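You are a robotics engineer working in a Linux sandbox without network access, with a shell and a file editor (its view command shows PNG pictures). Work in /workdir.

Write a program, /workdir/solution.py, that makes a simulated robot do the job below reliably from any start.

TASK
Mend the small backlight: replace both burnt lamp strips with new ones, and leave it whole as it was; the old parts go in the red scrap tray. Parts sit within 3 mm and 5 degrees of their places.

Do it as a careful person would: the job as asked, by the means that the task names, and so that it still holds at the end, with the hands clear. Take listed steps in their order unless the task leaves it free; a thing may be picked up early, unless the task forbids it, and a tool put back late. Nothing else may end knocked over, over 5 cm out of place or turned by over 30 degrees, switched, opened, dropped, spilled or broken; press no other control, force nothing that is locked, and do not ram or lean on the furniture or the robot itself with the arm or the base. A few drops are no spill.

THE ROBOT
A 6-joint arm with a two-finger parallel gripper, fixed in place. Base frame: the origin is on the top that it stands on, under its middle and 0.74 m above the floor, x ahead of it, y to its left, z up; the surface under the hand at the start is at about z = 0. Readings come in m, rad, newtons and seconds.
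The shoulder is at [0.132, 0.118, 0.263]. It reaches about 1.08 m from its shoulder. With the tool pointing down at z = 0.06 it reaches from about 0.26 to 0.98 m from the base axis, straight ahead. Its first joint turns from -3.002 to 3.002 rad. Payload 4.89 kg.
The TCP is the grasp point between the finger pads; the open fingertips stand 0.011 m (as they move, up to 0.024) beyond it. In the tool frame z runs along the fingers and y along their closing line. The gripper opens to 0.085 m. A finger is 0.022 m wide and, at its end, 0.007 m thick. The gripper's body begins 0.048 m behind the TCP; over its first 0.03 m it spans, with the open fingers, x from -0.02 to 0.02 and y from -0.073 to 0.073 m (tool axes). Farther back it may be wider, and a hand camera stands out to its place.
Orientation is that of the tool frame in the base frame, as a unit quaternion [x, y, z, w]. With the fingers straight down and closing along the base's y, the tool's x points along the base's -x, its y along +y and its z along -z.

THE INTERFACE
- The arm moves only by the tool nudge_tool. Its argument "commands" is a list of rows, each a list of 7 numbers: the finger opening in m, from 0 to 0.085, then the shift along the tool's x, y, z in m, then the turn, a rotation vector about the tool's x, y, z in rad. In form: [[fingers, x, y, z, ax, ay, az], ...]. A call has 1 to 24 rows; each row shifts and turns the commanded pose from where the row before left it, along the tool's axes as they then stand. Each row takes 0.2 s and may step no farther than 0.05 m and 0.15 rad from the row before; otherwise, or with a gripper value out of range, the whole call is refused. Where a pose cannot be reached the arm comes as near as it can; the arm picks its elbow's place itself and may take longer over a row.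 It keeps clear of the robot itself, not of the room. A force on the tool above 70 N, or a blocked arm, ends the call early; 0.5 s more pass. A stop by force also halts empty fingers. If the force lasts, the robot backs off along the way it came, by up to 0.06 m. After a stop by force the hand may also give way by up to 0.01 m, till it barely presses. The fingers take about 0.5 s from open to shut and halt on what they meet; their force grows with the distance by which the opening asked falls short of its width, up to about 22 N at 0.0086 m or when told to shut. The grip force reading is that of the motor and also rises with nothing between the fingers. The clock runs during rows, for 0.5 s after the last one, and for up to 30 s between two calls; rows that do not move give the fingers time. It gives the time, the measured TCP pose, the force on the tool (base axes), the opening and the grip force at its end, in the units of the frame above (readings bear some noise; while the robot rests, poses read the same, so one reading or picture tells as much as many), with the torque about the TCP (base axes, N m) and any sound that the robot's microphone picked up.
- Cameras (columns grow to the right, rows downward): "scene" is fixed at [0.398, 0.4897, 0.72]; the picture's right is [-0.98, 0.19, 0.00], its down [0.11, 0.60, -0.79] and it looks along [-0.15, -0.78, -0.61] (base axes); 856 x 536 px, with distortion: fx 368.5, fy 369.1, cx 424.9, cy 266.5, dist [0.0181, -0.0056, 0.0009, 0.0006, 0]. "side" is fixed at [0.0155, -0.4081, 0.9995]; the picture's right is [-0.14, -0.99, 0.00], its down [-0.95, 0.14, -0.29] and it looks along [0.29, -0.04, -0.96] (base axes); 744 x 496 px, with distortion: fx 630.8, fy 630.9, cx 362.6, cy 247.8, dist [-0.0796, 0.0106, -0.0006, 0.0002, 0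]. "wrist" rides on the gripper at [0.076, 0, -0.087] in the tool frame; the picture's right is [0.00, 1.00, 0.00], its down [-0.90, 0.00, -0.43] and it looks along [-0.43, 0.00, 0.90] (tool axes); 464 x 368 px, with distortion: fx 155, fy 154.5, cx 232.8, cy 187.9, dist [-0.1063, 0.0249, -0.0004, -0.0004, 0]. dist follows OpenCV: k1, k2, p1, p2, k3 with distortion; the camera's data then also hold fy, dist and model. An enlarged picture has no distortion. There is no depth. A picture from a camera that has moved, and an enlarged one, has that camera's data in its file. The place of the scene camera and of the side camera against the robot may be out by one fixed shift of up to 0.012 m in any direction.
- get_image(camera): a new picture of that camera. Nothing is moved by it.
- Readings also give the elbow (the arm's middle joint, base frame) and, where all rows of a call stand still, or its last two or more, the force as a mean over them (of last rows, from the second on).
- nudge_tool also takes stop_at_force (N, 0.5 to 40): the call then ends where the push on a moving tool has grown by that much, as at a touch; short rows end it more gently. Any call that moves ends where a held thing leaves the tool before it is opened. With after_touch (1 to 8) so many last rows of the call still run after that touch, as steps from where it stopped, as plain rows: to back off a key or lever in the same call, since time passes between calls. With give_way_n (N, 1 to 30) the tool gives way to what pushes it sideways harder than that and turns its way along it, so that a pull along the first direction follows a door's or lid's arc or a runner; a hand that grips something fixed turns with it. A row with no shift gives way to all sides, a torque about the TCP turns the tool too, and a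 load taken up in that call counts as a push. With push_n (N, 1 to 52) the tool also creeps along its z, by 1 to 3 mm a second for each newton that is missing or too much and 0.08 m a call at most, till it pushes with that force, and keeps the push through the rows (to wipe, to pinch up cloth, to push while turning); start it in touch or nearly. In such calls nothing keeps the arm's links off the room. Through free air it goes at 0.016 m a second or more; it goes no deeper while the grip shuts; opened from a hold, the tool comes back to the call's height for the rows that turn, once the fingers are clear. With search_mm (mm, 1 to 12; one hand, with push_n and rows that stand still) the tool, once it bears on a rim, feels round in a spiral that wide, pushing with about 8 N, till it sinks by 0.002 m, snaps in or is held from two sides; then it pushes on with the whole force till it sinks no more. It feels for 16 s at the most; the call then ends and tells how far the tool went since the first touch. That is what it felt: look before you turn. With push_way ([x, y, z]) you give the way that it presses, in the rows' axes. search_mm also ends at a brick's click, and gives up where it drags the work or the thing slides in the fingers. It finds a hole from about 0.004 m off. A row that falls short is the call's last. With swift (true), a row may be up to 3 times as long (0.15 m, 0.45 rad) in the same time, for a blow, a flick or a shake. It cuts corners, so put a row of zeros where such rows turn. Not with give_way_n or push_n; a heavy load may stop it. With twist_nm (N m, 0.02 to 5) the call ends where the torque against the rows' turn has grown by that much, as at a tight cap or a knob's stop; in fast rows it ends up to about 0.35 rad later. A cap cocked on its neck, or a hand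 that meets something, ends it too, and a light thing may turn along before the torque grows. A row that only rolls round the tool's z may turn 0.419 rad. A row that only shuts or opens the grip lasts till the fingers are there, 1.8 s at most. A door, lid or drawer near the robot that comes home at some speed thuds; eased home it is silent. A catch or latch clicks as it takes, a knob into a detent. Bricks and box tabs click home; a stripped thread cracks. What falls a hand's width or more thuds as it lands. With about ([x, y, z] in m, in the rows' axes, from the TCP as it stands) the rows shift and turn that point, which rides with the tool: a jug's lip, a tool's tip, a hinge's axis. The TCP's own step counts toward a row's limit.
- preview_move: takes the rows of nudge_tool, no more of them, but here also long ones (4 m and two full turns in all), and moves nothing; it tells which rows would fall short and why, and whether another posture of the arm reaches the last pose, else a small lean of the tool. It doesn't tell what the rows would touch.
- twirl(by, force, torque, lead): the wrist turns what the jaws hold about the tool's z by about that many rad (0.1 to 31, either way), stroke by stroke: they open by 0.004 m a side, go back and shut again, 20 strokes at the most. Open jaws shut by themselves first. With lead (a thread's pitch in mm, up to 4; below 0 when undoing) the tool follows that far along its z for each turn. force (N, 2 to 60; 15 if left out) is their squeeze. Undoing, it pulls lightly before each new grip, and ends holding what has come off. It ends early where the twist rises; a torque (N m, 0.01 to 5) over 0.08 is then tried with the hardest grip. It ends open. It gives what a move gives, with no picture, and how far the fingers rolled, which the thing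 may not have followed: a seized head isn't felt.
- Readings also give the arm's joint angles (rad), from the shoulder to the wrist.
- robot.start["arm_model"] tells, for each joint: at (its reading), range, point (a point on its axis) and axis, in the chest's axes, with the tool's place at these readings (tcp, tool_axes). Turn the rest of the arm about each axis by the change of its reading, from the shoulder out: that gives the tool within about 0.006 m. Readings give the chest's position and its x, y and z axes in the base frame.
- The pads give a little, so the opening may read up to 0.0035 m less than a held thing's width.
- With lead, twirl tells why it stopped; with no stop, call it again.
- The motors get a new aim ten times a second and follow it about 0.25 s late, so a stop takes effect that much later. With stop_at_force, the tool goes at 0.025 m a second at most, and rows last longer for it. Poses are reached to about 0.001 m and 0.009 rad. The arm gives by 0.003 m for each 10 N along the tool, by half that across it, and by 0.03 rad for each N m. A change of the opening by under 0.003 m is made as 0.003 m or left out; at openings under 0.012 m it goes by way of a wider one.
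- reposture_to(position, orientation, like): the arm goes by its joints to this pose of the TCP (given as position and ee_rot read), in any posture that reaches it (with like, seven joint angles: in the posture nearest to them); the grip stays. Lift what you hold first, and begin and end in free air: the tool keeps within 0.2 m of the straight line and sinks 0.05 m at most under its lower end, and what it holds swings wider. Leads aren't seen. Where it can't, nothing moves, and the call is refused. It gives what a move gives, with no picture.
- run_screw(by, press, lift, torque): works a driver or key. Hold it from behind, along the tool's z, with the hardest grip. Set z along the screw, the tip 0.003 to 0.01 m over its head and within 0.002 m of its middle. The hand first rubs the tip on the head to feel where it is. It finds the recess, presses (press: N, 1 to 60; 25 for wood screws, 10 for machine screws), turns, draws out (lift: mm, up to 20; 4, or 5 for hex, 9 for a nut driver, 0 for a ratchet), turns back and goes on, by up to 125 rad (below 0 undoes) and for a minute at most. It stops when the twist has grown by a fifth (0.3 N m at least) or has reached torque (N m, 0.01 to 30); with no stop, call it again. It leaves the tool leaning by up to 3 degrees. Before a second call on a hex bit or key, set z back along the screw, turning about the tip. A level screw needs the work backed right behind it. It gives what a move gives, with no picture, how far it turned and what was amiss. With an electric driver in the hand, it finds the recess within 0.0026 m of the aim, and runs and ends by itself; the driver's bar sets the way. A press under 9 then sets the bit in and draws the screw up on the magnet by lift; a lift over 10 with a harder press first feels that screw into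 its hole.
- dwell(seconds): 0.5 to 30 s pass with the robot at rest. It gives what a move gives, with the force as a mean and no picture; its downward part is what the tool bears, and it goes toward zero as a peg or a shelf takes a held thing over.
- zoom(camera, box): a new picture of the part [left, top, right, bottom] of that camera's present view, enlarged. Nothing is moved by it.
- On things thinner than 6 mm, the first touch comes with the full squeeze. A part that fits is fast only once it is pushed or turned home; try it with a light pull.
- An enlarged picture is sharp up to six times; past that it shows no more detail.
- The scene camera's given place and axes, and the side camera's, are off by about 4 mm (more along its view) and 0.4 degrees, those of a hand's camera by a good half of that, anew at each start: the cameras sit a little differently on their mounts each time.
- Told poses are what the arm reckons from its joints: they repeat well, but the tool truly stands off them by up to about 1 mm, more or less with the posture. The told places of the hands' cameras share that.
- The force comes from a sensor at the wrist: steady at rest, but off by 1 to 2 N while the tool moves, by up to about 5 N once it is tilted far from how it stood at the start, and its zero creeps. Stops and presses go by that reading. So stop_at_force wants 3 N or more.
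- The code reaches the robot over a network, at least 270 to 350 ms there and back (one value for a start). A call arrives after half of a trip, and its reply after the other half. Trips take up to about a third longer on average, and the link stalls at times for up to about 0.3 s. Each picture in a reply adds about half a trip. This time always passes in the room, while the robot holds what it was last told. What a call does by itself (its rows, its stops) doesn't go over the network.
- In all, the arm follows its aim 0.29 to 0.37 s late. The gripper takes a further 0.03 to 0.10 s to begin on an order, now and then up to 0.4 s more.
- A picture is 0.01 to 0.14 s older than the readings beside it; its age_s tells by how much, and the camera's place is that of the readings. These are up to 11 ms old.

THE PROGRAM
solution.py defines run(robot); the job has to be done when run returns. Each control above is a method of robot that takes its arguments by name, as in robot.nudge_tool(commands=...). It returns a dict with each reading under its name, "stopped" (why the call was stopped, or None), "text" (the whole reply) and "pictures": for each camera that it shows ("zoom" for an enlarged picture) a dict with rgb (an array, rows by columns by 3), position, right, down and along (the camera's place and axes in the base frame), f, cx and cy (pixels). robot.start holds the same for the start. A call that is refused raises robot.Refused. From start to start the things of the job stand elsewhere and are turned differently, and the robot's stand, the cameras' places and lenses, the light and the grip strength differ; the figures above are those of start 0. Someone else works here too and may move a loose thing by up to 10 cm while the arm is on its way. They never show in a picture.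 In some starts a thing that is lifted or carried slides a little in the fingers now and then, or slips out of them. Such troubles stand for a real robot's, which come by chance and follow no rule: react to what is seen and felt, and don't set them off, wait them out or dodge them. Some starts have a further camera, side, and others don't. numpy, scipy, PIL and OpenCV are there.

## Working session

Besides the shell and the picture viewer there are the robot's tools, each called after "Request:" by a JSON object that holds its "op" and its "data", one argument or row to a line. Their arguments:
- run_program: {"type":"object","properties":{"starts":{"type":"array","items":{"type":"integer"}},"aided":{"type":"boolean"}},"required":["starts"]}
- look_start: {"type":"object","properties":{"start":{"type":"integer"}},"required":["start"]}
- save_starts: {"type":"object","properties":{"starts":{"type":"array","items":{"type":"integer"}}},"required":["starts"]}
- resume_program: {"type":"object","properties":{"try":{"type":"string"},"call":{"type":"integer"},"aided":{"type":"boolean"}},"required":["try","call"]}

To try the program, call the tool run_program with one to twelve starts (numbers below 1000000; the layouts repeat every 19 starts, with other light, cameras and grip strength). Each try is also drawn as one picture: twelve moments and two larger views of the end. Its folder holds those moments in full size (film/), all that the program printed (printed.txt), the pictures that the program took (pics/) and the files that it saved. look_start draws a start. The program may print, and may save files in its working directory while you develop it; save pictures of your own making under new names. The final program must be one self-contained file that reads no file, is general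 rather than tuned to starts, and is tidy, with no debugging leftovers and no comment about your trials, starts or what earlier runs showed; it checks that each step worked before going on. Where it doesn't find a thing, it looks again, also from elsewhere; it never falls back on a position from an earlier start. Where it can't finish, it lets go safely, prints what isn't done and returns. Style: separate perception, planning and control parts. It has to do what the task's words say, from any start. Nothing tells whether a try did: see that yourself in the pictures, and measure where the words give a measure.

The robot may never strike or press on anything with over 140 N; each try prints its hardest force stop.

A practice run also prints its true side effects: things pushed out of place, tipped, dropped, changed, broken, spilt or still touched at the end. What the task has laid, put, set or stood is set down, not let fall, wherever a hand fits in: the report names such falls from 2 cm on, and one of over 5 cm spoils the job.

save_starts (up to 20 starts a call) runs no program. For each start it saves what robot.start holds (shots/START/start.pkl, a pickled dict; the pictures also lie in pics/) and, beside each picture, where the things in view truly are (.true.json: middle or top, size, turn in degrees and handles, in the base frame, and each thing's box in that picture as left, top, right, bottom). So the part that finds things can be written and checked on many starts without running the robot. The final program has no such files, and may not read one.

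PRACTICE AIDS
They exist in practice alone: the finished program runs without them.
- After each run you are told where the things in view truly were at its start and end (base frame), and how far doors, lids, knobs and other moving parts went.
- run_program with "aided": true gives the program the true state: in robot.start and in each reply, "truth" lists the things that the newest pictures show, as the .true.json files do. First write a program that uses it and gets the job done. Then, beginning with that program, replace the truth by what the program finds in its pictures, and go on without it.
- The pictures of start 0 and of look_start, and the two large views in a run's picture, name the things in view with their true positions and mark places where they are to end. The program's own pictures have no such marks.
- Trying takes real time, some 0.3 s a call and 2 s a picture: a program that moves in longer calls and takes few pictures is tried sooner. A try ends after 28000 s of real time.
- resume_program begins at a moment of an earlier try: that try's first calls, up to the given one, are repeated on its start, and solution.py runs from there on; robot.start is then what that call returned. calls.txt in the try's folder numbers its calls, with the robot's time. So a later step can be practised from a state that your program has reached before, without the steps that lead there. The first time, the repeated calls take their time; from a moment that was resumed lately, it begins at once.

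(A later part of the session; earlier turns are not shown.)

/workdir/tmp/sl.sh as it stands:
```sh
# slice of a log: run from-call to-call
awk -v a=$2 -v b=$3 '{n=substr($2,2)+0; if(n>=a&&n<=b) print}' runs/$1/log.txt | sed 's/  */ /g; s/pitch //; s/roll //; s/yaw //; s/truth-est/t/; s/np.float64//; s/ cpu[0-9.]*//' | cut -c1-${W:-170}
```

Request:
{"op": "run_program", "data": {
  "starts": [20,22,30,25,23,27,24,32],
  "aided": true
}}

```text
start 20: the program ran to its end; ended at 576 s after 556 calls; force stops 0; side effects: none; picture: runs/015_start20/film.png
truly, at the start (base frame, m): white lamp strip middle [0.292, -0.125, 0.01], turned 104.0 degrees; spacer peg middle [0.136, -0.37, 0.03], turned -90.0 degrees; white lamp strip middle [0.192, -0.47, 0.025], turned -90.0 degrees; spacer peg middle [0.136, -0.47, 0.03], turned -90.0 degrees; white lamp strip middle [0.217, -0.25, 0.022], turned -90.0 degrees; spacer peg middle [0.136, -0.57, 0.03], turned -90.0 degrees; white lamp strip middle [0.192, -0.67, 0.025], turned -90.0 degrees; spacer peg middle [0.136, -0.67, 0.03], turned -90.0 degrees; burnt lamp strip middle [0.192, -0.37, 0.025], turned -90.0 degrees; burnt lamp strip middle [0.192, -0.57, 0.025], turned -90.0 degrees; scrap tray top [0.192, -0.825, 0.012], turned -90.0 degrees; leaflet middle [0.481, -0.583, 0.133], turned -89.0 degrees; backlight pan middle [0.192, -0.52, 0.017], turned -90.0 degrees; grey job board middle [0.192, -0.525, 0.01], turned -90.0 degrees; red scrap tray middle [0.192, -0.825, 0.021], turned -90.0 degrees
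truly, at the end (base frame, m): white lamp strip middle [0.292, -0.125, 0.01], turned 104.0 degrees; spacer peg middle [0.136, -0.37, 0.029], turned -105.0 degrees; white lamp strip middle [0.192, -0.47, 0.025], turned -90.0 degrees; spacer peg middle [0.136, -0.47, 0.03], turned -90.0 degrees; white lamp strip middle [0.192, -0.37, 0.025], turned -90.0 degrees; spacer peg middle [0.168, -0.423, 0.02], turned 59.0 degrees; white lamp strip middle [0.192, -0.67, 0.025], turned -90.0 degrees; spacer peg middle [0.136, -0.67, 0.03], turned -90.0 degrees; burnt lamp strip middle [0.206, -0.844, 0.022], turned -90.0 degrees; burnt lamp strip middle [0.192, -0.57, 0.025], turned -90.0 degrees; scrap tray top [0.192, -0.825, 0.012], turned -90.0 degrees; backlight pan middle [0.192, -0.52, 0.017], turned -90.0 degrees; grey job board middle [0.192, -0.525, 0.01], turned -90.0 degrees; leaflet middle [0.481, -0.583, 0.133], turned -89.0 degrees; red scrap tray middle [0.192, -0.825, 0.021], turned -90.0 degrees
truly, parts that move: brown mailer right inner wall turns from 90 (shut) to 0 (open) degrees: 0 at the start, 0 to 0 on the way, 0 at the end; brown mailer right lid wing turns from 90 (shut) to 0 (open) degrees: 0 at the start, 0 to 0 on the way, 0 at the end
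Stopped: there is no way to take a peg.
Not done: take out the peg of strip 3; scrap the burnt one of strip 3; plug in the new one of strip 3; put back the peg of strip 3; make sure that the burnt strips have stayed in the tray.

start 22: the program ran to its end; ended at 366 s after 241 calls; force stops 0; side effects: none; picture: runs/015_start22/film.png
truly, at the start (base frame, m): white lamp strip middle [0.288, 0.161, 0.022], turned -45.0 degrees; spacer peg middle [0.358, -0.024, 0.03], turned -45.0 degrees; white lamp strip middle [0.468, -0.055, 0.025], turned -45.0 degrees; spacer peg middle [0.429, -0.095, 0.03], turned -45.0 degrees; white lamp strip middle [0.33, 0.118, 0.022], turned -45.0 degrees; spacer peg middle [0.499, -0.165, 0.03], turned -45.0 degrees; white lamp strip middle [0.61, -0.197, 0.025], turned -45.0 degrees; spacer peg middle [0.57, -0.236, 0.03], turned -45.0 degrees; burnt lamp strip middle [0.397, 0.016, 0.025], turned -45.0 degrees; burnt lamp strip middle [0.539, -0.126, 0.025], turned -45.0 degrees; scrap tray top [0.719, -0.306, 0.012], turned -45.0 degrees; leaflet middle [0.687, 0.133, 0.133], turned -46.0 degrees; grey job board middle [0.507, -0.094, 0.01], turned -45.0 degrees; backlight pan middle [0.503, -0.091, 0.017], turned -45.0 degrees
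truly, at the end (base frame, m): white lamp strip middle [0.539, -0.126, 0.025], turned -45.0 degrees; spacer peg middle [0.358, -0.024, 0.029], turned -69.0 degrees; white lamp strip middle [0.468, -0.055, 0.025], turned -45.0 degrees; spacer peg middle [0.429, -0.095, 0.03], turned -45.0 degrees; white lamp strip middle [0.398, 0.016, 0.025], turned -45.0 degrees; spacer peg middle [0.499, -0.166, 0.029], turned -82.0 degrees; white lamp strip middle [0.61, -0.197, 0.025], turned -45.0 degrees; spacer peg middle [0.57, -0.236, 0.03], turned -45.0 degrees; burnt lamp strip middle [0.741, -0.31, 0.022], turned -45.0 degrees; burnt lamp strip middle [0.697, -0.302, 0.022], turned -45.0 degrees; scrap tray top [0.719, -0.306, 0.012], turned -45.0 degrees; red scrap tray middle [0.719, -0.306, 0.021], turned -45.0 degrees; backlight pan middle [0.504, -0.091, 0.017], turned -45.0 degrees; grey job board middle [0.507, -0.094, 0.01], turned -45.0 degrees
The backlight is mended.

start 30: the program ran to its end; ended at 524 s after 332 calls; force stops 0; side effects: none; picture: runs/015_start30/film.png
truly, at the start (base frame, m): white lamp strip middle [0.331, -0.22, 0.022], turned 100.0 degrees; spacer peg middle [0.236, -0.37, 0.03], turned -90.0 degrees; white lamp strip middle [0.292, -0.47, 0.025], turned -90.0 degrees; spacer peg middle [0.236, -0.47, 0.03], turned -90.0 degrees; white lamp strip middle [0.317, -0.25, 0.022], turned -90.0 degrees; spacer peg middle [0.236, -0.57, 0.03], turned -90.0 degrees; white lamp strip middle [0.292, -0.67, 0.025], turned -90.0 degrees; spacer peg middle [0.236, -0.67, 0.03], turned -90.0 degrees; burnt lamp strip middle [0.292, -0.37, 0.025], turned -90.0 degrees; burnt lamp strip middle [0.292, -0.57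, 0.025], turned -90.0 degrees; scrap tray top [0.292, -0.825, 0.012], turned -90.0 degrees; backlight pan middle [0.292, -0.52, 0.017], turned -90.0 degrees; grey job board middle [0.292, -0.525, 0.01], turned -90.0 degrees; leaflet middle [0.566, -0.577, 0.133], turned -91.0 degrees
truly, at the end (base frame, m): white lamp strip middle [0.292, -0.57, 0.025], turned -90.0 degrees; spacer peg middle [0.236, -0.37, 0.029], turned -120.0 degrees; white lamp strip middle [0.292, -0.47, 0.025], turned -90.0 degrees; spacer peg middle [0.236, -0.47, 0.03], turned -90.0 degrees; white lamp strip middle [0.292, -0.37, 0.025], turned -90.0 degrees; spacer peg middle [0.236, -0.57, 0.029], turned -120.0 degrees; white lamp strip middle [0.292, -0.67, 0.025], turned -90.0 degrees; spacer peg middle [0.236, -0.67, 0.03], turned -90.0 degrees; burnt lamp strip middle [0.306, -0.844, 0.022], turned -90.0 degrees; burnt lamp strip middle [0.28, -0.807, 0.022], turned -90.0 degrees; scrap tray top [0.292, -0.825, 0.012], turned -90.0 degrees; red scrap tray middle [0.292, -0.825, 0.021], turned -90.0 degrees; backlight pan middle [0.292, -0.52, 0.017], turned -90.0 degrees; grey job board middle [0.292, -0.525, 0.01], turned -90.0 degrees; leaflet middle [0.566, -0.577, 0.133], turned -91.0 degrees
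The backlight is mended.

start 25: the program ran to its end; ended at 406 s after 263 calls; force stops 0; side effects: none; picture: runs/015_start25/film.png
truly, at the start (base frame, m): white lamp strip middle [0.338, -0.144, 0.015], turned 142.0 degrees; spacer peg middle [0.236, -0.37, 0.03], turned -90.0 degrees; white lamp strip middle [0.292, -0.47, 0.025], turned -90.0 degrees; spacer peg middle [0.236, -0.47, 0.03], turned -90.0 degrees; white lamp strip middle [0.395, -0.277, 0.017], turned -107.0 degrees; spacer peg middle [0.236, -0.57, 0.03], turned -90.0 degrees; white lamp strip middle [0.292, -0.67, 0.025], turned -90.0 degrees; spacer peg middle [0.236, -0.67, 0.03], turned -90.0 degrees; burnt lamp strip middle [0.292, -0.37, 0.025], turned -90.0 degrees; burnt lamp strip middle [0.292, -0.57, 0.025], turned -90.0 degrees; scrap tray top [0.292, -0.825, 0.012], turned -90.0 degrees; backlight pan middle [0.292, -0.52, 0.017], turned -90.0 degrees; grey job board middle [0.292, -0.525, 0.01], turned -90.0 degrees; leaflet middle [0.565, -0.563, 0.133], turned -91.0 degrees
truly, at the end (base frame, m): white lamp strip middle [0.292, -0.37, 0.025], turned -90.0 degrees; spacer peg middle [0.236, -0.37, 0.029], turned -120.0 degrees; white lamp strip middle [0.292, -0.47, 0.025], turned -90.0 degrees; spacer peg middle [0.236, -0.47, 0.03], turned -90.0 degrees; white lamp strip middle [0.292, -0.57, 0.025], turned -90.0 degrees; spacer peg middle [0.236, -0.57, 0.029], turned -121.0 degrees; white lamp strip middle [0.292, -0.67, 0.025], turned -90.0 degrees; spacer peg middle [0.236, -0.67, 0.03], turned -90.0 degrees; burnt lamp strip middle [0.305, -0.843, 0.022], turned -90.0 degrees; burnt lamp strip middle [0.28, -0.807, 0.022],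 turned -90.0 degrees; scrap tray top [0.292, -0.825, 0.012], turned -90.0 degrees; red scrap tray middle [0.292, -0.825, 0.021], turned -90.0 degrees; backlight pan middle [0.292, -0.52, 0.017], turned -90.0 degrees; grey job board middle [0.292, -0.525, 0.01], turned -90.0 degrees; leaflet middle [0.565, -0.563, 0.133], turned -91.0 degrees
The backlight is mended.

start 23: the program ran to its end; ended at 336 s after 224 calls; force stops 0; side effects: none; picture: runs/015_start23/film.png
truly, at the start (base frame, m): white lamp strip middle [0.856, -0.319, 0.015], turned 130.0 degrees; spacer peg middle [0.63, -0.236, 0.03], turned 180.0 degrees; white lamp strip middle [0.53, -0.292, 0.025], turned 180.0 degrees; spacer peg middle [0.53, -0.236, 0.03], turned 180.0 degrees; white lamp strip middle [0.75, -0.317, 0.022], turned 180.0 degrees; spacer peg middle [0.43, -0.236, 0.03], turned 180.0 degrees; white lamp strip middle [0.33, -0.292, 0.025], turned 180.0 degrees; spacer peg middle [0.33, -0.236, 0.03], turned 180.0 degrees; burnt lamp strip middle [0.63, -0.292, 0.025], turned 180.0 degrees; burnt lamp strip middle [0.43, -0.292, 0.025], turned 180.0 degrees; scrap tray top [0.175, -0.292, 0.012], turned 180.0 degrees; backlight pan middle [0.48, -0.292, 0.017], turned 180.0 degrees; grey job board middle [0.475, -0.292, 0.01], turned 180.0 degrees; red scrap tray middle [0.175, -0.292, 0.021], turned 180.0 degrees
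truly, at the end (base frame, m): white lamp strip middle [0.43, -0.292, 0.025], turned 180.0 degrees; spacer peg middle [0.63, -0.236, 0.029], turned -180.0 degrees; white lamp strip middle [0.53, -0.292, 0.025], turned -180.0 degrees; spacer peg middle [0.53, -0.236, 0.03], turned -180.0 degrees; white lamp strip middle [0.63, -0.292, 0.025], turned -180.0 degrees; spacer peg middle [0.43, -0.236, 0.029], turned 179.0 degrees; white lamp strip middle [0.33, -0.292, 0.025], turned -180.0 degrees; spacer peg middle [0.33, -0.236, 0.03], turned -180.0 degrees; burnt lamp strip middle [0.193, -0.307, 0.022], turned 180.0 degrees; burnt lamp strip middle [0.166, -0.305, 0.021], turned 180.0 degrees; scrap tray top [0.175, -0.292, 0.012], turned -180.0 degrees; red scrap tray middle [0.175, -0.292, 0.021], turned -180.0 degrees; backlight pan middle [0.48, -0.292, 0.017], turned -180.0 degrees; grey job board middle [0.475, -0.292, 0.01], turned -180.0 degrees; leaflet middle [0.404, -0.576, 0.133], turned 178.0 degrees
The backlight is mended.

start 27: the program ran to its end; ended at 333 s after 224 calls; force stops 0; side effects: none; picture: runs/015_start27/film.png
truly, at the start (base frame, m): white lamp strip middle [0.862, -0.315, 0.01], turned -163.0 degrees; spacer peg middle [0.63, -0.236, 0.03], turned -180.0 degrees; white lamp strip middle [0.53, -0.292, 0.025], turned -180.0 degrees; spacer peg middle [0.53, -0.236, 0.03], turned -180.0 degrees; white lamp strip middle [0.75, -0.317, 0.022], turned -180.0 degrees; spacer peg middle [0.43, -0.236, 0.03], turned -180.0 degrees; white lamp strip middle [0.33, -0.292, 0.025], turned -180.0 degrees; spacer peg middle [0.33, -0.236, 0.03], turned -180.0 degrees; burnt lamp strip middle [0.63, -0.292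, 0.025], turned -180.0 degrees; burnt lamp strip middle [0.43, -0.292, 0.025], turned -180.0 degrees; scrap tray top [0.175, -0.292, 0.012], turned -180.0 degrees; backlight pan middle [0.48, -0.292, 0.017], turned -180.0 degrees; grey job board middle [0.475, -0.292, 0.01], turned -180.0 degrees
truly, at the end (base frame, m): white lamp strip middle [0.629, -0.292, 0.025], turned 180.0 degrees; spacer peg middle [0.629, -0.236, 0.029], turned 179.0 degrees; white lamp strip middle [0.529, -0.292, 0.025], turned 180.0 degrees; spacer peg middle [0.529, -0.236, 0.03], turned 180.0 degrees; white lamp strip middle [0.429, -0.292, 0.025], turned -180.0 degrees; spacer peg middle [0.429, -0.235, 0.03], turned -177.0 degrees; white lamp strip middle [0.329, -0.292, 0.025], turned 180.0 degrees; spacer peg middle [0.329, -0.236, 0.03], turned 180.0 degrees; burnt lamp strip middle [0.193, -0.306, 0.022], turned 180.0 degrees; burnt lamp strip middle [0.165, -0.306, 0.022], turned 180.0 degrees; scrap tray top [0.175, -0.292, 0.012], turned -180.0 degrees; red scrap tray middle [0.175, -0.292, 0.021], turned -180.0 degrees; backlight pan middle [0.479, -0.292, 0.017], turned 180.0 degrees; grey job board middle [0.475, -0.292, 0.01], turned -180.0 degrees; leaflet middle [0.514, -0.554, 0.133], turned 176.0 degrees
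The backlight is mended.

start 24: the program ran to its end; ended at 354 s after 234 calls; force stops 0; side effects: none; picture: runs/015_start24/film.png
truly, at the start (base frame, m): white lamp strip middle [0.344, -0.108, 0.018], turned 92.0 degrees; spacer peg middle [0.236, -0.32, 0.03], turned -90.0 degrees; white lamp strip middle [0.292, -0.42, 0.025], turned -90.0 degrees; spacer peg middle [0.236, -0.42, 0.03], turned -90.0 degrees; white lamp strip middle [0.317, -0.2, 0.022], turned -90.0 degrees; spacer peg middle [0.236, -0.52, 0.03], turned -90.0 degrees; white lamp strip middle [0.292, -0.62, 0.025], turned -90.0 degrees; spacer peg middle [0.236, -0.62, 0.03], turned -90.0 degrees; burnt lamp strip middle [0.292, -0.32, 0.025], turned -90.0 degrees; burnt lamp strip middle [0.292, -0.52, 0.025], turned -90.0 degrees; scrap tray top [0.292, -0.775, 0.012], turned -90.0 degrees; leaflet middle [0.57, -0.48, 0.133], turned -92.0 degrees; backlight pan middle [0.292, -0.47, 0.017], turned -90.0 degrees; grey job board middle [0.292, -0.475, 0.01], turned -90.0 degrees
truly, at the end (base frame, m): white lamp strip middle [0.292, -0.52, 0.025], turned -90.0 degrees; spacer peg middle [0.236, -0.32, 0.03], turned -108.0 degrees; white lamp strip middle [0.292, -0.42, 0.025], turned -90.0 degrees; spacer peg middle [0.236, -0.42, 0.03], turned -90.0 degrees; white lamp strip middle [0.292, -0.32, 0.025], turned -90.0 degrees; spacer peg middle [0.236, -0.52, 0.03], turned -104.0 degrees; white lamp strip middle [0.292, -0.62, 0.025], turned -90.0 degrees; spacer peg middle [0.236, -0.62, 0.03], turned -90.0 degrees; burnt lamp strip middle [0.305, -0.793, 0.022], turned -90.0 degrees; burnt lamp strip middle [0.281, -0.757, 0.022], turned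 -90.0 degrees; scrap tray top [0.292, -0.775, 0.012], turned -90.0 degrees; red scrap tray middle [0.292, -0.775, 0.021], turned -90.0 degrees; backlight pan middle [0.292, -0.47, 0.017], turned -90.0 degrees; grey job board middle [0.292, -0.475, 0.01], turned -90.0 degrees; leaflet middle [0.57, -0.48, 0.133], turned -92.0 degrees
The backlight is mended.

start 32: the program ran to its end; ended at 370 s after 259 calls; force stops 0; side effects: none; picture: runs/015_start32/film.png
truly, at the start (base frame, m): white lamp strip middle [0.343, -0.141, 0.014], turned 50.0 degrees; spacer peg middle [0.236, -0.37, 0.03], turned -90.0 degrees; white lamp strip middle [0.292, -0.47, 0.025], turned -90.0 degrees; spacer peg middle [0.236, -0.47, 0.03], turned -90.0 degrees; white lamp strip middle [0.317, -0.25, 0.022], turned -90.0 degrees; spacer peg middle [0.236, -0.57, 0.03], turned -90.0 degrees; white lamp strip middle [0.292, -0.67, 0.025], turned -90.0 degrees; spacer peg middle [0.236, -0.67, 0.03], turned -90.0 degrees; burnt lamp strip middle [0.292, -0.37, 0.025], turned -90.0 degrees; burnt lamp strip middle [0.292, -0.57, 0.025], turned -90.0 degrees; scrap tray top [0.292, -0.825, 0.012], turned -90.0 degrees; backlight pan middle [0.292, -0.52, 0.017], turned -90.0 degrees; grey job board middle [0.292, -0.525, 0.01], turned -90.0 degrees; red scrap tray middle [0.292, -0.825, 0.021], turned -90.0 degrees
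truly, at the end (base frame, m): white lamp strip middle [0.292, -0.57, 0.025], turned -90.0 degrees; spacer peg middle [0.236, -0.37, 0.03], turned -122.0 degrees; white lamp strip middle [0.292, -0.47, 0.025], turned -90.0 degrees; spacer peg middle [0.236, -0.47, 0.03], turned -90.0 degrees; white lamp strip middle [0.292, -0.37, 0.025], turned -90.0 degrees; spacer peg middle [0.236, -0.57, 0.03], turned -119.0 degrees; white lamp strip middle [0.292, -0.67, 0.025], turned -90.0 degrees; spacer peg middle [0.236, -0.67, 0.03], turned -90.0 degrees; burnt lamp strip middle [0.306, -0.844, 0.022], turned -90.0 degrees; burnt lamp strip middle [0.28, -0.808, 0.022], turned -90.0 degrees; scrap tray top [0.292, -0.825, 0.012], turned -90.0 degrees; red scrap tray middle [0.292, -0.825, 0.021], turned -90.0 degrees; backlight pan middle [0.292, -0.52, 0.017], turned -90.0 degrees; grey job board middle [0.292, -0.525, 0.01], turned -90.0 degrees; leaflet middle [0.583, -0.583, 0.133], turned -91.0 degrees
truly, parts that move: brown mailer right inner wall turns from 90 (shut) to 0 (open) degrees: 0 at the start, 0 to 0 on the way, 0 at the end
The backlight is mended.
```

```bash
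cd /workdir && cat tmp/ev.sh && W=175 sh tmp/ev.sh runs/015_start20 | sed -n '1,400p' | grep -v "look_from\|scorch" | awk 'NR>14' | head -90
```

```text
# events only
for d in "$@"; do echo "== $d"; grep -v "preview:\|   mv[0-9]\| look_from \|scorch\| take  \| leave  \|placement\|lower (True\|lower (np.True" $d/log.txt | grep -v "fit[0-9]* .* n1 like \(0.[6-9]\|1\.\)" | sed 's/np.float64//; s/0000000000[0-9]*//; s/  */ /g' | cut -c1-${W:-190}; done
 74.2 #47 fit008 new strip n97 like 0.36 [-128.7 -6.8 12.0 | yaw -90.8 pitch -0.1 roll 156.0] moved [ 0.5 2. -1.8] [ 8.4 -0. -0.7] truth-est [ 7.3 19.1 14.9]
 81.3 #50 sightings ['[-394.5 98.6 20.0 | yaw 104.9', '[-268.1 -3.1 20.0 | yaw 89.9', '[-130.1 -1.4 20.0 | yaw 89.9', '[-427.6 213.7 20.0 | yaw 107.9', '[-418.1 227.0 20.0 | y
 81.3 #51 fit009 new strip n96 like 0.87 [-394.7 100.8 14.9 | yaw -75.9 pitch -1.7 roll -175.2] moved [4.1 1.1 5.9] [ -1.1 -178.1 7.5] truth-est [ 0.4 -1.1 -2.9]
 81.3 #52 fit010 new strip n96 like 0.43 [-117.1 -7.9 9.7 | yaw -90.2 pitch -0.1 roll -170.8] moved [-0.7 -1.4 0.7] [ -0.2 -179.3 14.4] truth-est [ 8.4 31.8 17.3]
 81.3 #53 fit011 new strip n96 like 0.23 [-422.3 198.2 37.6 | yaw 104.2 pitch 1.0 roll 143.0] moved [-19.3 1.6 28.6] [143. -4.2 -2.8] truth-est [-97.3 -28. -26. ]
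 81.3 #54 fit012 new strip n96 like 0.17 [-425.3 212.3 28.5 | yaw 104.2 pitch 0.5 roll -30.1] moved [-17.6 9.2 19.5] [-30.1 -1.7 8.3] truth-est [-110.9 -33.2 -20.2]
 96.2 #60 fit013 new strip n97 like 0.96 [-394.4 100.7 12.8 | yaw -75.7 pitch -0.4 roll -179.4] moved [ 0.1 -0.1 2.1] [-4.3 -1.3 -0.1] truth-est [ 0.4 -1. -0.8]
 96.2 #137 transfer ('peg', 'peg block', 48, ((0.51), 0.013, '[-150.0 -44.5 49.4 | yaw -90.0 pitch -45.0 roll -0.0]')) cpu8.0
 151.1 #149 fit017 fixture3 n1 like 0.50 [-299.7 -111.6 0.8 | yaw 0.4 pitch -0.0 roll -0.0] moved [ 0.3 -0.6 0.8] [-0. -0. 0.4] 
 163.8 #157 bring DONE peg -> peg block real 292 cpu8.6
 163.8 #159 transfer ('burnt strip', 'scrap tray', 144, ((0.24), 0.018, '[-149.7 0.6 47.5 | yaw -90.0 pitch -0.0 roll -0.0]')) cpu0.2
 195.9 #178 bring DONE burnt strip -> scrap tray real 339 cpu0.9
 195.9 #180 transfer ('new strip', 'backlight', 1, ((0.32), 0.018, '[-269.7 30.9 46.5 | yaw -90.1 pitch -14.9 roll 0.1]')) cpu0.1
 231.7 #201 bring DONE new strip -> backlight real 392 cpu0.9
 231.7 #212 transfer ('peg', 'backlight', 24, ((0.57), 0.013, '[-261.7 -106.9 47.5 | yaw -149.3 pitch -15.0 roll -0.0]')) cpu0.8
 270.4 #233 bring DONE peg -> backlight real 451 cpu1.4
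 270.4 #248 transfer ('peg', 'peg block', 48, ((0.57), 0.013, '[49.9 -47.2 49.8 | yaw -90.1 pitch -15.0 roll 0.0]')) cpu0.9
 289.8 #256 take TROUBLE the arm did not arrive (stopped in row 4: the held thing left the tool; the commanded pose is now the measured one)
 293.1 #258 get_clear cpu0.0
 296.6 #261 sightings ['[44.7 -56.0 20.0 | yaw 89.9', '[151.0 -55.2 20.0 | yaw 89.9', '[-57.7 -55.7 20.0 | yaw 89.9'] cpu0.0
 296.6 #262 fit038 peg n39 like 0.92 [48.1 -55.9 20.0 | yaw 90.0 pitch -3.8 roll -6.3] moved [-0.6 -7. 18. ] [-6.3 -3.8 -0.1] truth-est [-0.5 -2.9 5.1]
 305.2 #268 fit039 peg n40 like 0.97 [49.6 -56.3 25.6 | yaw 89.4 pitch -4.3 roll -3.1] moved [-0. -2.1 5.4] [ 3.1 -0.4 -0.6] truth-est [-0.1 -1.1 -0.6]
 305.2 #268 find_part cpu1.1
 305.2 #318 transfer ('peg', 'peg block', 48, ((0.51), 0.013, '[54.0 -48.3 52.8 | yaw -121.2 pitch -39.7 roll 0.7]')) cpu3.8
 344.1 #330 fit042 fixture3 n1 like 0.32 [-299.2 -111.5 0.8 | yaw 0.4 pitch -0.0 roll -0.0] moved [ 0. -0. 0.8] [-0. -0. 0.3] 
 344.1 #330 leave TROUBLE the peg block is not where it was
 347.3 #334 fit044 fixture3 n1 like 0.38 [-299.6 -111.3 0.8 | yaw 0.2 pitch -0.0 roll -0.0] moved [-0.4 0.1 0.8] [-0. -0. 0.1] 
 347.3 #334 leave TROUBLE the peg block is not where it was
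 351.8 #338 fit045 peg n1 like 0.53 [-99.6 -1.6 63.6 | yaw 89.7 pitch 0.4 roll 0.3] moved [-0.3 0.7 -1. ] [ 0.3 0.6 -0. ] truth-est [ 0. -1. -1.6]
 351.8 #338 fit046 peg n30 like 0.92 [-101.3 -4.9 57.7 | yaw 90.7 pitch 13.8 roll 8.3] moved [-3.6 2.3 -6.9] [ 8.1 14.1 -0. ] truth-est [ 1.7 -1.7 4.6]
 366.5 #349 fit050 peg n1 like 0.14 [-99.6 0.3 23.3 | yaw 90.1 pitch -0.0 roll 0.0] moved [-0.1 -0. 0. ] [ 0. -0. 0.] truth-est [-23.8 -4. -10.3]
 366.5 #349 leave TROUBLE a peg is not where it was expected
 369.2 #350 get_clear cpu0.9
 373.8 #353 match_looks (0.59, (array([ 80.6, -225.6]), -91)) cpu0.2
 380.0 #362 fit051 fixture3 n1 like 0.50 [-299.8 -111.4 0.5 | yaw 0.1 pitch -0.0 roll -0.0] moved [-6.6 -1. 0.5] [-0. -0. 1.] 
 380.0 #362 find_fixture cpu0.7
 384.8 #365 sightings ['[-97.0 -24.8 20.0 | yaw 89.9', '[-51.3 -58.0 20.0 | yaw 89.9', '[-155.3 -57.8 20.0 | yaw 89.9'] cpu0.0
 384.8 #366 fit052 peg n39 like 0.96 [-95.3 -18.4 13.2 | yaw -72.3 pitch 88.3 roll 47.9] moved [ 6.7 -4.9 11.2] [-109.2 30.7 112.1] truth-est [ 0.9 -3.2 6.7]
 392.8 #372 fit053 peg n40 like 0.98 [-93.3 -18.1 19.8 | yaw 152.2 pitch 88.6 roll -87.2] moved [-6.6 1.8 -1.1] [ 0.4 1.1 -2.7] truth-est [ 0.6 -1.2 0.2]
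 392.8 #372 find_part cpu1.1
 392.8 #372 transfer ('peg', 'peg block', 48, None) cpu0.3
 392.8 #372 transfer ('peg', 'peg block', 48, None) cpu0.3
 392.8 #372 transfer ('peg', 'peg block', 48, None) cpu0.3
 392.8 #372 transfer ('peg', 'peg block', 48, None) cpu0.3
 392.8 #374 transfer ('peg', 'backlight', 144, None) cpu0.6
 392.8 #376 transfer ('peg', 'backlight', 144, None) cpu0.5
 392.8 #376 transfer ('peg', 'peg block', 48, None) cpu0.3
 392.8 #376 transfer ('peg', 'peg block', 48, None) cpu0.3
 392.8 #376 transfer ('peg', 'peg block', 48, None) cpu0.3
 392.8 #376 transfer ('peg', 'peg block', 48, None) cpu0.3
 392.8 #380 transfer ('peg', 'backlight', 144, None) cpu0.8
 392.8 #384 transfer ('peg', 'backlight', 144, None) cpu0.8
 404.8 #385 get_clear cpu0.0
 408.2 #388 sightings ['[-96.5 -23.9 20.0 | yaw 89.9', '[-51.7 -56.8 20.0 | yaw 89.9', '[-155.8 -57.0 20.0 | yaw 89.9'] cpu0.0
 408.2 #389 fit054 peg n39 like 0.94 [-95.5 -17.7 13.4 | yaw -150.5 pitch 87.3 roll -30.7] moved [ 5.7 -4.5 11.4] [-107.9 27.2 111.7] truth-est [ 0.2 -3.3 6.3]
 416.2 #395 fit055 peg n40 like 0.97 [-93.3 -18.0 20.1 | yaw 151.5 pitch 86.6 roll -87.9] moved [-6.7 1.9 -0.5] [ 0.7 2.3 -2. ] truth-est [ 0.5 -1.2 -0.1]
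 416.2 #395 find_part cpu1.1
 416.2 #395 transfer ('peg', 'peg block', 48, None) cpu0.3
 416.2 #395 transfer ('peg', 'peg block', 48, None) cpu0.3
 416.2 #395 transfer ('peg', 'peg block', 48, None) cpu0.3
 416.2 #395 transfer ('peg', 'peg block', 48, None) cpu0.3
 416.2 #397 transfer ('peg', 'backlight', 144, None) cpu0.6
 416.2 #399 transfer ('peg', 'backlight', 144, None) cpu0.6
 416.2 #399 transfer ('peg', 'peg block', 48, None) cpu0.4
 416.2 #399 transfer ('peg', 'peg block', 48, None) cpu0.4
 416.2 #399 transfer ('peg', 'peg block', 48, None) cpu0.4
 416.2 #399 transfer ('peg', 'peg block', 48, None) cpu0.4
 416.2 #403 transfer ('peg', 'backlight', 144, None) cpu0.9
 416.2 #407 transfer ('peg', 'backlight', 144, None) cpu0.9
 428.6 #408 get_clear cpu0.0
 431.9 #411 sightings ['[-96.7 -24.3 20.0 | yaw 89.9', '[-51.5 -57.0 20.0 | yaw 89.9', '[-155.3 -56.7 20.0 | yaw 89.9'] cpu0.0
 431.9 #412 fit056 peg n39 like 0.95 [-95.2 -17.6 13.5 | yaw -160.3 pitch 87.9 roll -40.2] moved [ 6.2 -4.9 11.5] [-108.7 27.7 111. ] truth-est [ 0.2 -3.1 6.3]
 440.0 #418 fit057 peg n40 like 0.98 [-93.4 -18.1 19.9 | yaw 152.2 pitch 85.7 roll -87.1] moved [-6.4 1.7 -0.3] [ 0.6 1.4 -3. ] truth-est [ 0.6 -1.3 0.1]
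 440.0 #418 find_part cpu1.2
 440.0 #418 transfer ('peg', 'peg block', 48, None) cpu0.3
 440.0 #418 transfer ('peg', 'peg block', 48, None) cpu0.3
 440.0 #418 transfer ('peg', 'peg block', 48, None) cpu0.3
 440.0 #418 transfer ('peg', 'peg block', 48, None) cpu0.3
 440.0 #420 transfer ('peg', 'backlight', 144, None) cpu0.5
 440.0 #422 transfer ('peg', 'backlight', 144, None) cpu0.5
 440.0 #422 transfer ('peg', 'peg block', 48, None) cpu0.3
 440.0 #422 transfer ('peg', 'peg block', 48, None) cpu0.3
 440.0 #422 transfer ('peg', 'peg block', 48, None) cpu0.3
 440.0 #422 transfer ('peg', 'peg block', 48, None) cpu0.3
 440.0 #426 transfer ('peg', 'backlight', 144, None) cpu0.8
 440.0 #430 transfer ('peg', 'backlight', 144, None) cpu0.9
 451.9 #431 get_clear cpu0.0
 454.9 #434 sightings ['[-96.7 -24.0 20.0 | yaw 89.9', '[-51.7 -56.8 20.0 | yaw 89.9', '[-155.8 -56.6 20.0 | yaw 89.9'] cpu0.0
 454.9 #435 fit058 peg n39 like 0.97 [-95.4 -17.5 13.9 | yaw -155.6 pitch 87.5 roll -35.6] moved [ 5.9 -4.8 11.9] [-108.1 27.3 111.3] truth-est [ 0.1 -3.2 5.8]
 463.0 #441 fit059 peg n40 like 0.98 [-93.4 -18.0 19.9 | yaw 154.3 pitch 87.8 roll -85.3] moved [-6.1 1.8 -0.4] [ 0.4 1.9 -0.7] truth-est [ 0.5 -1.3 0. ]
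```

```bash
cd /workdir && grep -c TROUBLE runs/015_*/log.txt; grep -H "TROUBLE\|press_home\|lower (False" runs/015_*/log.txt | grep -v start20 | cut -c1-170
```

```text
runs/015_start20/log.txt:5
runs/015_start22/log.txt:0
runs/015_start23/log.txt:0
runs/015_start24/log.txt:0
runs/015_start25/log.txt:1
runs/015_start27/log.txt:0
runs/015_start30/log.txt:3
runs/015_start32/log.txt:1
runs/015_start24/log.txt: 301.9 #198 press_home  cpu0.1
runs/015_start25/log.txt: 302.4 #196 take TROUBLE a new strip has been moved
runs/015_start30/log.txt: 278.5 #182 take TROUBLE a new strip is not where it was expected
runs/015_start30/log.txt: 335.1 #217 leave TROUBLE a new strip is not where it was expected
runs/015_start30/log.txt: 406.2 #260 leave TROUBLE a new strip is not where it was expected
runs/015_start32/log.txt: 275.3 #192 leave TROUBLE a new strip does not sit right
```

```bash
cd /workdir && sh tmp/sl.sh 015_start20 248 350 | grep -v preview | cut -c1-200
```

```text
 270.4 #248 transfer ('peg', 'peg block', 48, ((0.57), 0.013000000000000001, '[49.9 -47.2 49.8 | -90.1 -15.0 0.0]'))
 280.9 #250 mv10 g21 f- [48.8 -47.0 82.5 | -90.2 -15.1 0.2] F [ 1.2 -0.6 1.3] w21.6/0 
 280.9 #252 fit036 fixture90 n1 like 0.96 [-0.1 -0.4 0.3 | -0.0 -0.0 -0.0] moved [-0. -0.5 0.3] [-0. -0. 0.1] 
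 280.9 #252 fit037 peg n1 like 0.92 [49.9 -56.3 23.1 | -90.0 0.0 -0.0] moved [-0.1 -0. -0.2] [-0. 0. -0.] t [ 0.5 -1.4 -0.1]
 284.1 #253 mv3 g21 f6 [50.1 -47.5 59.9 | -89.8 -14.9 -0.0] F [1.3 0.6 1. ] w21.6/0 
 286.1 #254 mv5 g21 f6 [50.0 -47.5 50.6 | -89.8 -14.9 -0.0] F [1.3 0.2 1.7] w21.6/0 
 287.7 #255 mv1 g0 f- [50.5 -47.5 51.1 | -89.8 -14.9 0.1] F [ 1.4 -1.5 2.5] w13.1/29 
 289.8 #256 mv6 g0 f38 [49.6 -47.9 81.1 | -89.9 -14.9 -0.0] F [ 1.6 -0.1 1.2] w0.0/23 stopped in row 4: the held thing left the tool; the commanded pose is 
 289.8 #256 take TROUBLE the arm did not arrive (stopped in row 4: the held thing left the tool; the commanded pose is now the measured one)
 291.2 #257 mv1 g21 f- [49.6 -48.0 81.2 | -89.9 -14.9 -0.0] F [1.4 0.1 1. ] w20.9/0 
 293.1 #258 mv4 g21 f- [49.3 -48.0 101.3 | -89.9 -14.9 -0.0] F [0.5 0.8 0.7] w20.9/0 
 293.1 #258 get_clear
 296.6 #260 mv8 g85 f- [130.6 -0.4 202.5 | -90.4 0.1 -0.2] F [1.1 0.2 1. ] w85.1/0 
 296.6 #260 look_from
 296.6 #261 sightings ['[44.7 -56.0 20.0 | 89.9', '[151.0 -55.2 20.0 | yaw 89.9', '[-57.7 -55.7 20.0 | yaw 89.9']
 296.6 #262 fit038 peg n39 like 0.92 [48.1 -55.9 20.0 | 90.0 -3.8 -6.3] moved [-0.6 -7. 18. ] [-6.3 -3.8 -0.1] t [-0.5 -2.9 5.1]
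 301.2 #264 mv10 g85 f- [-46.1 18.1 117.6 | -89.9 -0.1 0.2] F [1.2 0.6 0.5] w85.1/0 
 301.2 #264 look_from
 305.2 #267 mv10 g85 f- [143.5 20.3 117.4 | -90.0 -0.1 0.2] F [1.1 0.1 0.8] w85.1/0 
 305.2 #267 look_from
 305.2 #268 fit039 peg n40 like 0.97 [49.6 -56.3 25.6 | 89.4 -4.3 -3.1] moved [-0. -2.1 5.4] [ 3.1 -0.4 -0.6] t [-0.1 -1.1 -0.6]
 305.2 #268 find_part
 305.2 #318 transfer ('peg', 'peg block', 48, ((0.51), 0.013000000000000001, '[54.0 -48.3 52.8 | -121.2 -39.7 0.7]'))
 330.7 #320 mv11 g21 f- [53.8 -47.9 74.3 | -120.9 -39.7 0.7] F [0.9 0.3 1.9] w21.2/0 
 330.7 #322 fit040 peg n1 like 0.92 [48.8 -57.2 25.2 | 89.4 -1.5 0.5] moved [-0.9 0.8 -0.3] [3.6 2.8 0.1] t [ 0.5 -1.4 -0.2]
 333.5 #323 mv2 g21 f6 [54.9 -48.2 61.0 | -119.3 -43.9 -1.6] F [ 1.5 -0.2 2.1] w21.2/0 
 335.5 #324 mv5 g21 f6 [55.0 -48.1 51.4 | -119.3 -43.8 -1.7] F [ 1.4 -0.4 1.6] w21.2/0 
 336.9 #325 mv1 g0 f- [55.4 -48.2 51.6 | -119.9 -43.9 -1.5] F [ 1.2 -1. 2.1] w13.1/29 
 339.8 #326 mv5 g0 f38 [54.5 -47.9 90.8 | -119.8 -43.8 -1.7] F [1.3 0. 1.8] w13.1/28 pop 
 339.8 #326 take
 339.8 #327 placement [-269.2 -111.4 20.4 | 75.1 -0.0 0.0]
 344.1 #328 mv14 g0 f- [-260.3 -103.8 93.2 | -134.4 -45.1 -0.1] F [1.2 0.5 1.8] w13.1/29 
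 344.1 #330 fit041 peg n1 like 0.92 [-268.0 -111.2 68.1 | 75.6 -0.4 -0.2] moved [ 1. -0.2 1.1] [-0.3 -0.4 0. ] t [ 0. -0.2 -2.1]
 344.1 #330 fit042 fixture3 n1 like 0.32 [-299.2 -111.5 0.8 | 0.4 -0.0 -0.0] moved [ 0. -0. 0.8] [-0. -0. 0.3] 
 344.1 #330 leave TROUBLE the peg block is not where it was
 344.1 #331 placement [-269.2 -111.4 20.4 | 75.1 -0.0 0.0]
 347.3 #332 mv4 g0 f- [-261.7 -104.2 89.8 | -134.9 -45.6 -0.1] F [ 1.1 -0.4 1.8] w13.1/29 
 347.3 #334 fit043 peg n1 like 0.91 [-269.6 -111.3 65.3 | 75.1 -0.3 -0.1] moved [0.4 0. 0.6] [-0.2 -0.3 0. ] t [ 0.1 -0.8 -2.3]
 347.3 #334 fit044 fixture3 n1 like 0.38 [-299.6 -111.3 0.8 | 0.2 -0.0 -0.0] moved [-0.4 0.1 0.8] [-0. -0. 0.1] 
 347.3 #334 leave TROUBLE the peg block is not where it was
 347.3 #335 placement [-100.1 -0.3 23.3 | 90.0 0.0 -0.0]
 351.8 #336 mv10 g0 f- [-93.1 7.6 89.1 | -120.3 -45.7 -0.1] F [ 1.5 -0.1 2.6] w13.1/29 
 351.8 #338 fit045 peg n1 like 0.53 [-99.6 -1.6 63.6 | 89.7 0.4 0.3] moved [-0.3 0.7 -1. ] [ 0.3 0.6 -0. ] t [ 0. -1. -1.6]
 351.8 #338 fit046 peg n30 like 0.92 [-101.3 -4.9 57.7 | 90.7 13.8 8.3] moved [-3.6 2.3 -6.9] [ 8.1 14.1 -0. ] t [ 1.7 -1.7 4.6]
 351.8 #338 fit047 fixture87 n1 like 0.93 [0.1 0.3 0.1 | -0.0 0.0 -0.0] moved [0.2 0.7 0.1] [-0. 0. 0.] 
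 351.8 #339 placement [-99.9 0.4 23.1 | 90.0 0.0 0.0]
 355.8 #340 mv7 g0 f- [-96.0 5.3 99.8 | -120.2 -29.8 -0.0] F [1.6 0.6 1.3] w13.1/29 
 355.8 #342 fit048 peg n1 like 0.91 [-99.7 0.6 64.9 | 89.8 -0.3 -0.2] moved [-0. 0.2 -0.6] [-0.2 -0.4 0. ] t [ 0.9 -1.2 6.1]
 355.8 #342 fit049 fixture87 n1 like 0.91 [0.3 0.5 0.2 | 0.1 0.0 -0.0] moved [0.2 0.2 0.2] [-0. 0. 0.1] 
 359.7 #343 mv3 g0 f6 [-96.3 5.1 61.7 | -119.7 -29.9 -0.0] F [1.8 0.2 1.9] w13.1/29 
 361.9 #344 mv6 g0 f6 [-96.3 5.0 56.5 | -119.6 -30.0 -0.0] F [1.1 0.3 1. ] w13.1/29 
 363.2 #345 mv1 g0 f- [-96.3 5.0 56.5 | -119.6 -30.0 -0.0] F [1.1 0.3 1.2] w13.1/29 
 363.2 #345 lower (np.True_, '[-95.9 5.2 58.1 | -119.9 -30.1 -0.0]')
 364.6 #346 mv1 g21 f- [-96.3 5.0 56.5 | -119.6 -30.0 -0.0] F [1.2 0.4 1. ] w20.9/0 
 366.5 #347 mv4 g21 f- [-96.1 5.1 83.1 | -119.6 -30.0 -0.0] F [1.2 0.1 1. ] w20.9/0 
 366.5 #349 fit050 peg n1 like 0.14 [-99.6 0.3 23.3 | 90.1 -0.0 0.0] moved [-0.1 -0. 0. ] [ 0. -0. 0.] t [-23.8 -4. -10.3]
 366.5 #349 leave TROUBLE a peg is not where it was expected
 369.2 #350 mv3 g21 f- [-95.9 5.1 102.6 | -119.6 -30.0 -0.0] F [1.4 0.6 0.8] w20.9/0 
 369.2 #350 get_clear
```

```bash
cd /workdir && sh tmp/sl.sh 015_start20 372 385 | cut -c1-220 | head -30; echo; sh tmp/sl.sh 015_start32 176 215 | grep -v preview | cut -c1-190
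```

```text
 392.8 #372 fit053 peg n40 like 0.98 [-93.3 -18.1 19.8 | 152.2 88.6 -87.2] moved [-6.6 1.8 -1.1] [ 0.4 1.1 -2.7] t [ 0.6 -1.2 0.2]
 392.8 #372 find_part
 392.8 #372 transfer ('peg', 'peg block', 48, None)
 392.8 #372 transfer ('peg', 'peg block', 48, None)
 392.8 #372 transfer ('peg', 'peg block', 48, None)
 392.8 #372 transfer ('peg', 'peg block', 48, None)
 392.8 #373 preview: would fall short: row 12, 13, 14, 15, 16, 17, 18, 19, 20, 21, 22, 23, 24 (row 12: the arm would meet the robot's body; short by 0.007 m and 0.244 rad
 392.8 #374 preview: would fall short: row 12, 13, 14, 15, 16, 17, 18, 19, 20, 21, 22, 23, 24 (row 12: the arm would meet the robot's body; short by 0.004 m and 0.14 rad;
 392.8 #374 transfer ('peg', 'backlight', 144, None)
 392.8 #375 preview: would fall short: row 12, 13, 14, 15, 16, 17, 18, 19, 20, 21, 22, 23, 24 (row 12: the arm would meet the robot's body; short by 0.007 m and 0.244 rad
 392.8 #376 preview: would fall short: row 12, 13, 14, 15, 16, 17, 18, 19, 20, 21, 22, 23, 24 (row 12: the arm would meet the robot's body; short by 0.004 m and 0.14 rad;
 392.8 #376 transfer ('peg', 'backlight', 144, None)
 392.8 #376 transfer ('peg', 'peg block', 48, None)
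 392.8 #376 transfer ('peg', 'peg block', 48, None)
 392.8 #376 transfer ('peg', 'peg block', 48, None)
 392.8 #376 transfer ('peg', 'peg block', 48, None)
 392.8 #377 preview: would fall short: row 12, 13, 14, 15, 16, 17, 18, 19, 20, 21, 22, 23, 24 (row 12: the arm would meet the robot's body; short by 0.006 m and 0.227 rad
 392.8 #378 preview: would fall short: row 12, 13, 14, 15, 16, 17, 18, 19, 20, 21, 22, 23, 24 (row 12: the arm would meet the robot's body; short by 0.004 m and 0.14 rad;
 392.8 #379 preview: would fall short: row 6, 7, 8, 9, 10, 11, 12, 13 (row 6: the arm would meet the robot's body; short by 0.012 m and 0.105 rad; no clear posture reache
 392.8 #380 preview: would fall short: row 7, 8, 9, 10, 11, 12, 13, 14, 15 (row 7: the arm would meet the robot's body; short by 0.009 m and 0.087 rad; no clear posture r
 392.8 #380 transfer ('peg', 'backlight', 144, None)
 392.8 #381 preview: would fall short: row 12, 13, 14, 15, 16, 17, 18, 19, 20, 21, 22, 23, 24 (row 12: the arm would meet the robot's body; short by 0.006 m and 0.227 rad
 392.8 #382 preview: would fall short: row 12, 13, 14, 15, 16, 17, 18, 19, 20, 21, 22, 23, 24 (row 12: the arm would meet the robot's body; short by 0.004 m and 0.14 rad;
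 392.8 #383 preview: would fall short: row 6, 7, 8, 9, 10, 11, 12, 13 (row 6: the arm would meet the robot's body; short by 0.012 m and 0.105 rad; no clear posture reache
 392.8 #384 preview: would fall short: row 7, 8, 9, 10, 11, 12, 13, 14, 15 (row 7: the arm would meet the robot's body; short by 0.009 m and 0.087 rad; no clear posture r
 392.8 #384 transfer ('peg', 'backlight', 144, None)
 404.8 #385 mv4 g85 f- [-187.4 23.4 126.7 | -90.0 -0.2 -0.1] F [1.5 0.2 0.3] w85.1/0 
 404.8 #385 get_clear

 249.3 #176 mv5 g26 f6 [-379.1 55.4 39.9 | -130.8 -9.4 7.4] F [0.1 0.5 0.6] w26.7/0 
 250.6 #177 mv1 g0 f- [-379.2 55.4 40.0 | -130.8 -9.4 7.4] F [0.4 0.8 0.5] w18.3/43 
 253.9 #178 mv7 g0 f38 [-379.5 54.9 95.0 | -130.8 -9.4 7.4] F [-0.1 0.5 -1. ] w18.1/43 
 253.9 #178 take
 253.9 #179 placement [49.8 -0.8 23.3 | -90.0 -0.1 0.1]
 260.0 #180 mv24 g0 f- [50.5 -6.7 92.7 | 90.2 -14.8 -0.5] F [-0.3 0.5 0.9] w18.1/43 
 261.1 #181 mv1 g0 f- [50.3 -6.6 92.7 | 90.2 -14.7 -0.5] F [-0.3 0.6 0.8] w18.1/43 
 261.1 #183 fit041 new strip n1 like 0.91 [51.0 -1.6 67.0 | -89.1 -1.1 0.2] moved [0.7 0.4 0.4] [-0.3 -0.8 0.8] t [ 1.3 0.9 -1. ]
 261.1 #183 fit042 fixture75 n1 like 0.90 [-0.6 -0.1 0.4 | 0.0 -0.0 0.0] moved [-0.4 0.8 0.4] [ 0. -0. -0.] 
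 264.4 #184 mv3 g0 f6 [48.1 -5.3 62.3 | 89.4 -15.9 -0.3] F [-0.1 0.1 0.4] w18.1/43 
 265.7 #185 mv2 g0 f6 [49.1 -5.6 59.0 | 89.4 -15.9 -0.3] F [-0.4 -0.1 0.6] w18.1/43 
 268.4 #186 mv10 g0 f10 [49.3 -5.6 50.8 | 89.4 -16.0 -0.3] F [-1.1 3.2 9.8] w18.1/43 stopped in row 10: the force on the tool changed by as much as was ask
 270.9 #187 mv9 g0 f22 [49.3 -5.7 50.7 | 89.7 -16.1 -0.4] F [ 1.8 5.8 22.9] w18.1/43 stopped in row 9: the force on the tool changed by as much as was aske
 272.0 #188 mv1 g0 f- [49.3 -5.7 50.8 | 89.7 -16.2 -0.4] F [-0.4 0.8 2.3] w18.1/43 
 272.0 #188 lower (np.True_, '[48.7 -5.5 49.0 | 89.3 -15.8 -0.3]')
 273.3 #189 mv1 g26 f- [49.2 -5.8 49.9 | 89.7 -16.2 -0.4] F [-0.5 0.4 1.2] w26.7/0 
 275.3 #190 mv5 g26 f- [49.0 -5.8 82.5 | 89.7 -16.1 -0.4] F [-0.7 0.6 -0.2] w26.7/0 
 275.3 #192 fit043 fixture87 n1 like 0.92 [-0.1 -0.1 0.5 | 0.1 0.1 -0.0] moved [ 0.5 -0.1 0.5] [-0. 0.1 0.1] 
 275.3 #192 fit044 new strip n1 like 0.93 [50.0 0.2 26.0 | -89.7 0.8 -0.1] moved [-0.2 0.1 2.6] [0. 0.8 0.3] t [ 0.6 1. -2. ]
 275.3 #192 leave TROUBLE a new strip does not sit right
 277.8 #193 mv3 g26 f- [49.0 -5.6 103.2 | 89.7 -16.1 -0.4] F [-0.3 0.4 0.2] w26.7/0 
 277.8 #193 get_clear
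 277.8 #195 transfer ('new strip', 'backlight', 1, ((0.24), 0.018000000000000002, '[50.1 -0.2 49.8 | -89.7 0.8 -0.1]'))
 284.5 #197 mv24 g26 f- [50.1 -0.2 82.3 | -110.6 2.6 -0.8] F [-0.5 0.6 0.5] w26.7/0 
 286.4 #198 mv5 g26 f- [49.8 0.6 79.8 | -89.6 0.9 -0.2] F [-0.4 0.4 0.7] w26.7/0 
 286.4 #200 fit045 new strip n1 like 0.95 [49.8 -0.1 24.9 | -89.6 -0.4 0.2] moved [ 0.3 -0.2 -1. ] [ 0.3 -1.1 0.1] t [ 0.8 0.8 -0.9]
 289.2 #201 mv3 g26 f6 [49.4 -0.2 58.6 | -89.6 -0.5 0.5] F [-0.4 0.9 0.6] w26.7/0 
 291.1 #202 mv5 g26 f6 [50.1 0.6 49.2 | -89.6 -0.2 0.1] F [0.1 0.5 1. ] w26.7/0 
 292.4 #203 mv1 g0 f- [49.6 0.5 49.3 | -89.6 -0.1 -0.1] F [0.3 2.7 1.7] w18.1/43 
 295.2 #204 mv6 g0 f38 [49.7 0.1 88.5 | -89.6 -0.2 0.1] F [-0.4 1. -0.4] w18.1/43 
 295.2 #204 take
 295.2 #205 placement [49.9 -0.0 23.4 | -89.9 -0.0 -0.1]
 297.2 #206 mv4 g0 f- [50.1 1.1 90.1 | -90.2 -0.2 0.1] F [-0.6 0.8 -0.3] w18.1/43 
 297.2 #208 fit046 new strip n1 like 0.97 [50.5 0.0 65.4 | -90.1 -0.1 -0.0] moved [ 0.5 0.4 -0.4] [-0.1 0.2 0.1] t [ 0.7 0.5 -0.4]
 297.2 #208 fit047 fixture75 n1 like 0.96 [-0.3 -0.4 0.2 | 0.0 -0.0 -0.0] moved [-0.1 -0.3 0.2] [-0. -0. -0.] 
 300.7 #209 mv3 g0 f6 [49.4 0.1 60.6 | -90.2 -0.2 0.1] F [-0.5 0.9 0.5] w18.1/43 
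 302.0 #210 mv2 g0 f6 [48.9 0.5 57.9 | -90.2 -0.2 0.1] F [-0.3 0.8 0.8] w18.1/43 
 304.9 #211 mv10 g0 f10 [49.3 0.6 49.2 | -90.1 -0.2 0.1] F [-0.5 1.7 6. ] w18.1/43 
 307.2 #212 mv7 g0 f22 [48.9 0.4 47.9 | -89.9 -0.2 0.1] F [-1.5 7.4 19.8] w18.1/43 snap 
 308.3 #213 mv1 g0 f- [48.9 0.4 47.9 | -89.9 -0.2 0.2] F [0. 1. 0.9] w18.1/43 
 308.3 #213 lower (np.True_, '[49.3 0.7 47.9 | -90.0 -0.2 0.2]')
 309.6 #214 mv1 g26 f- [48.9 0.4 47.9 | -89.9 -0.2 0.2] F [-0.1 0.7 0.5] w26.7/0 
 311.5 #215 mv5 g26 f- [49.0 0.6 80.4 | -89.9 -0.2 0.2] F [-0.4 0.5 -0.4] w26.7/0 
```

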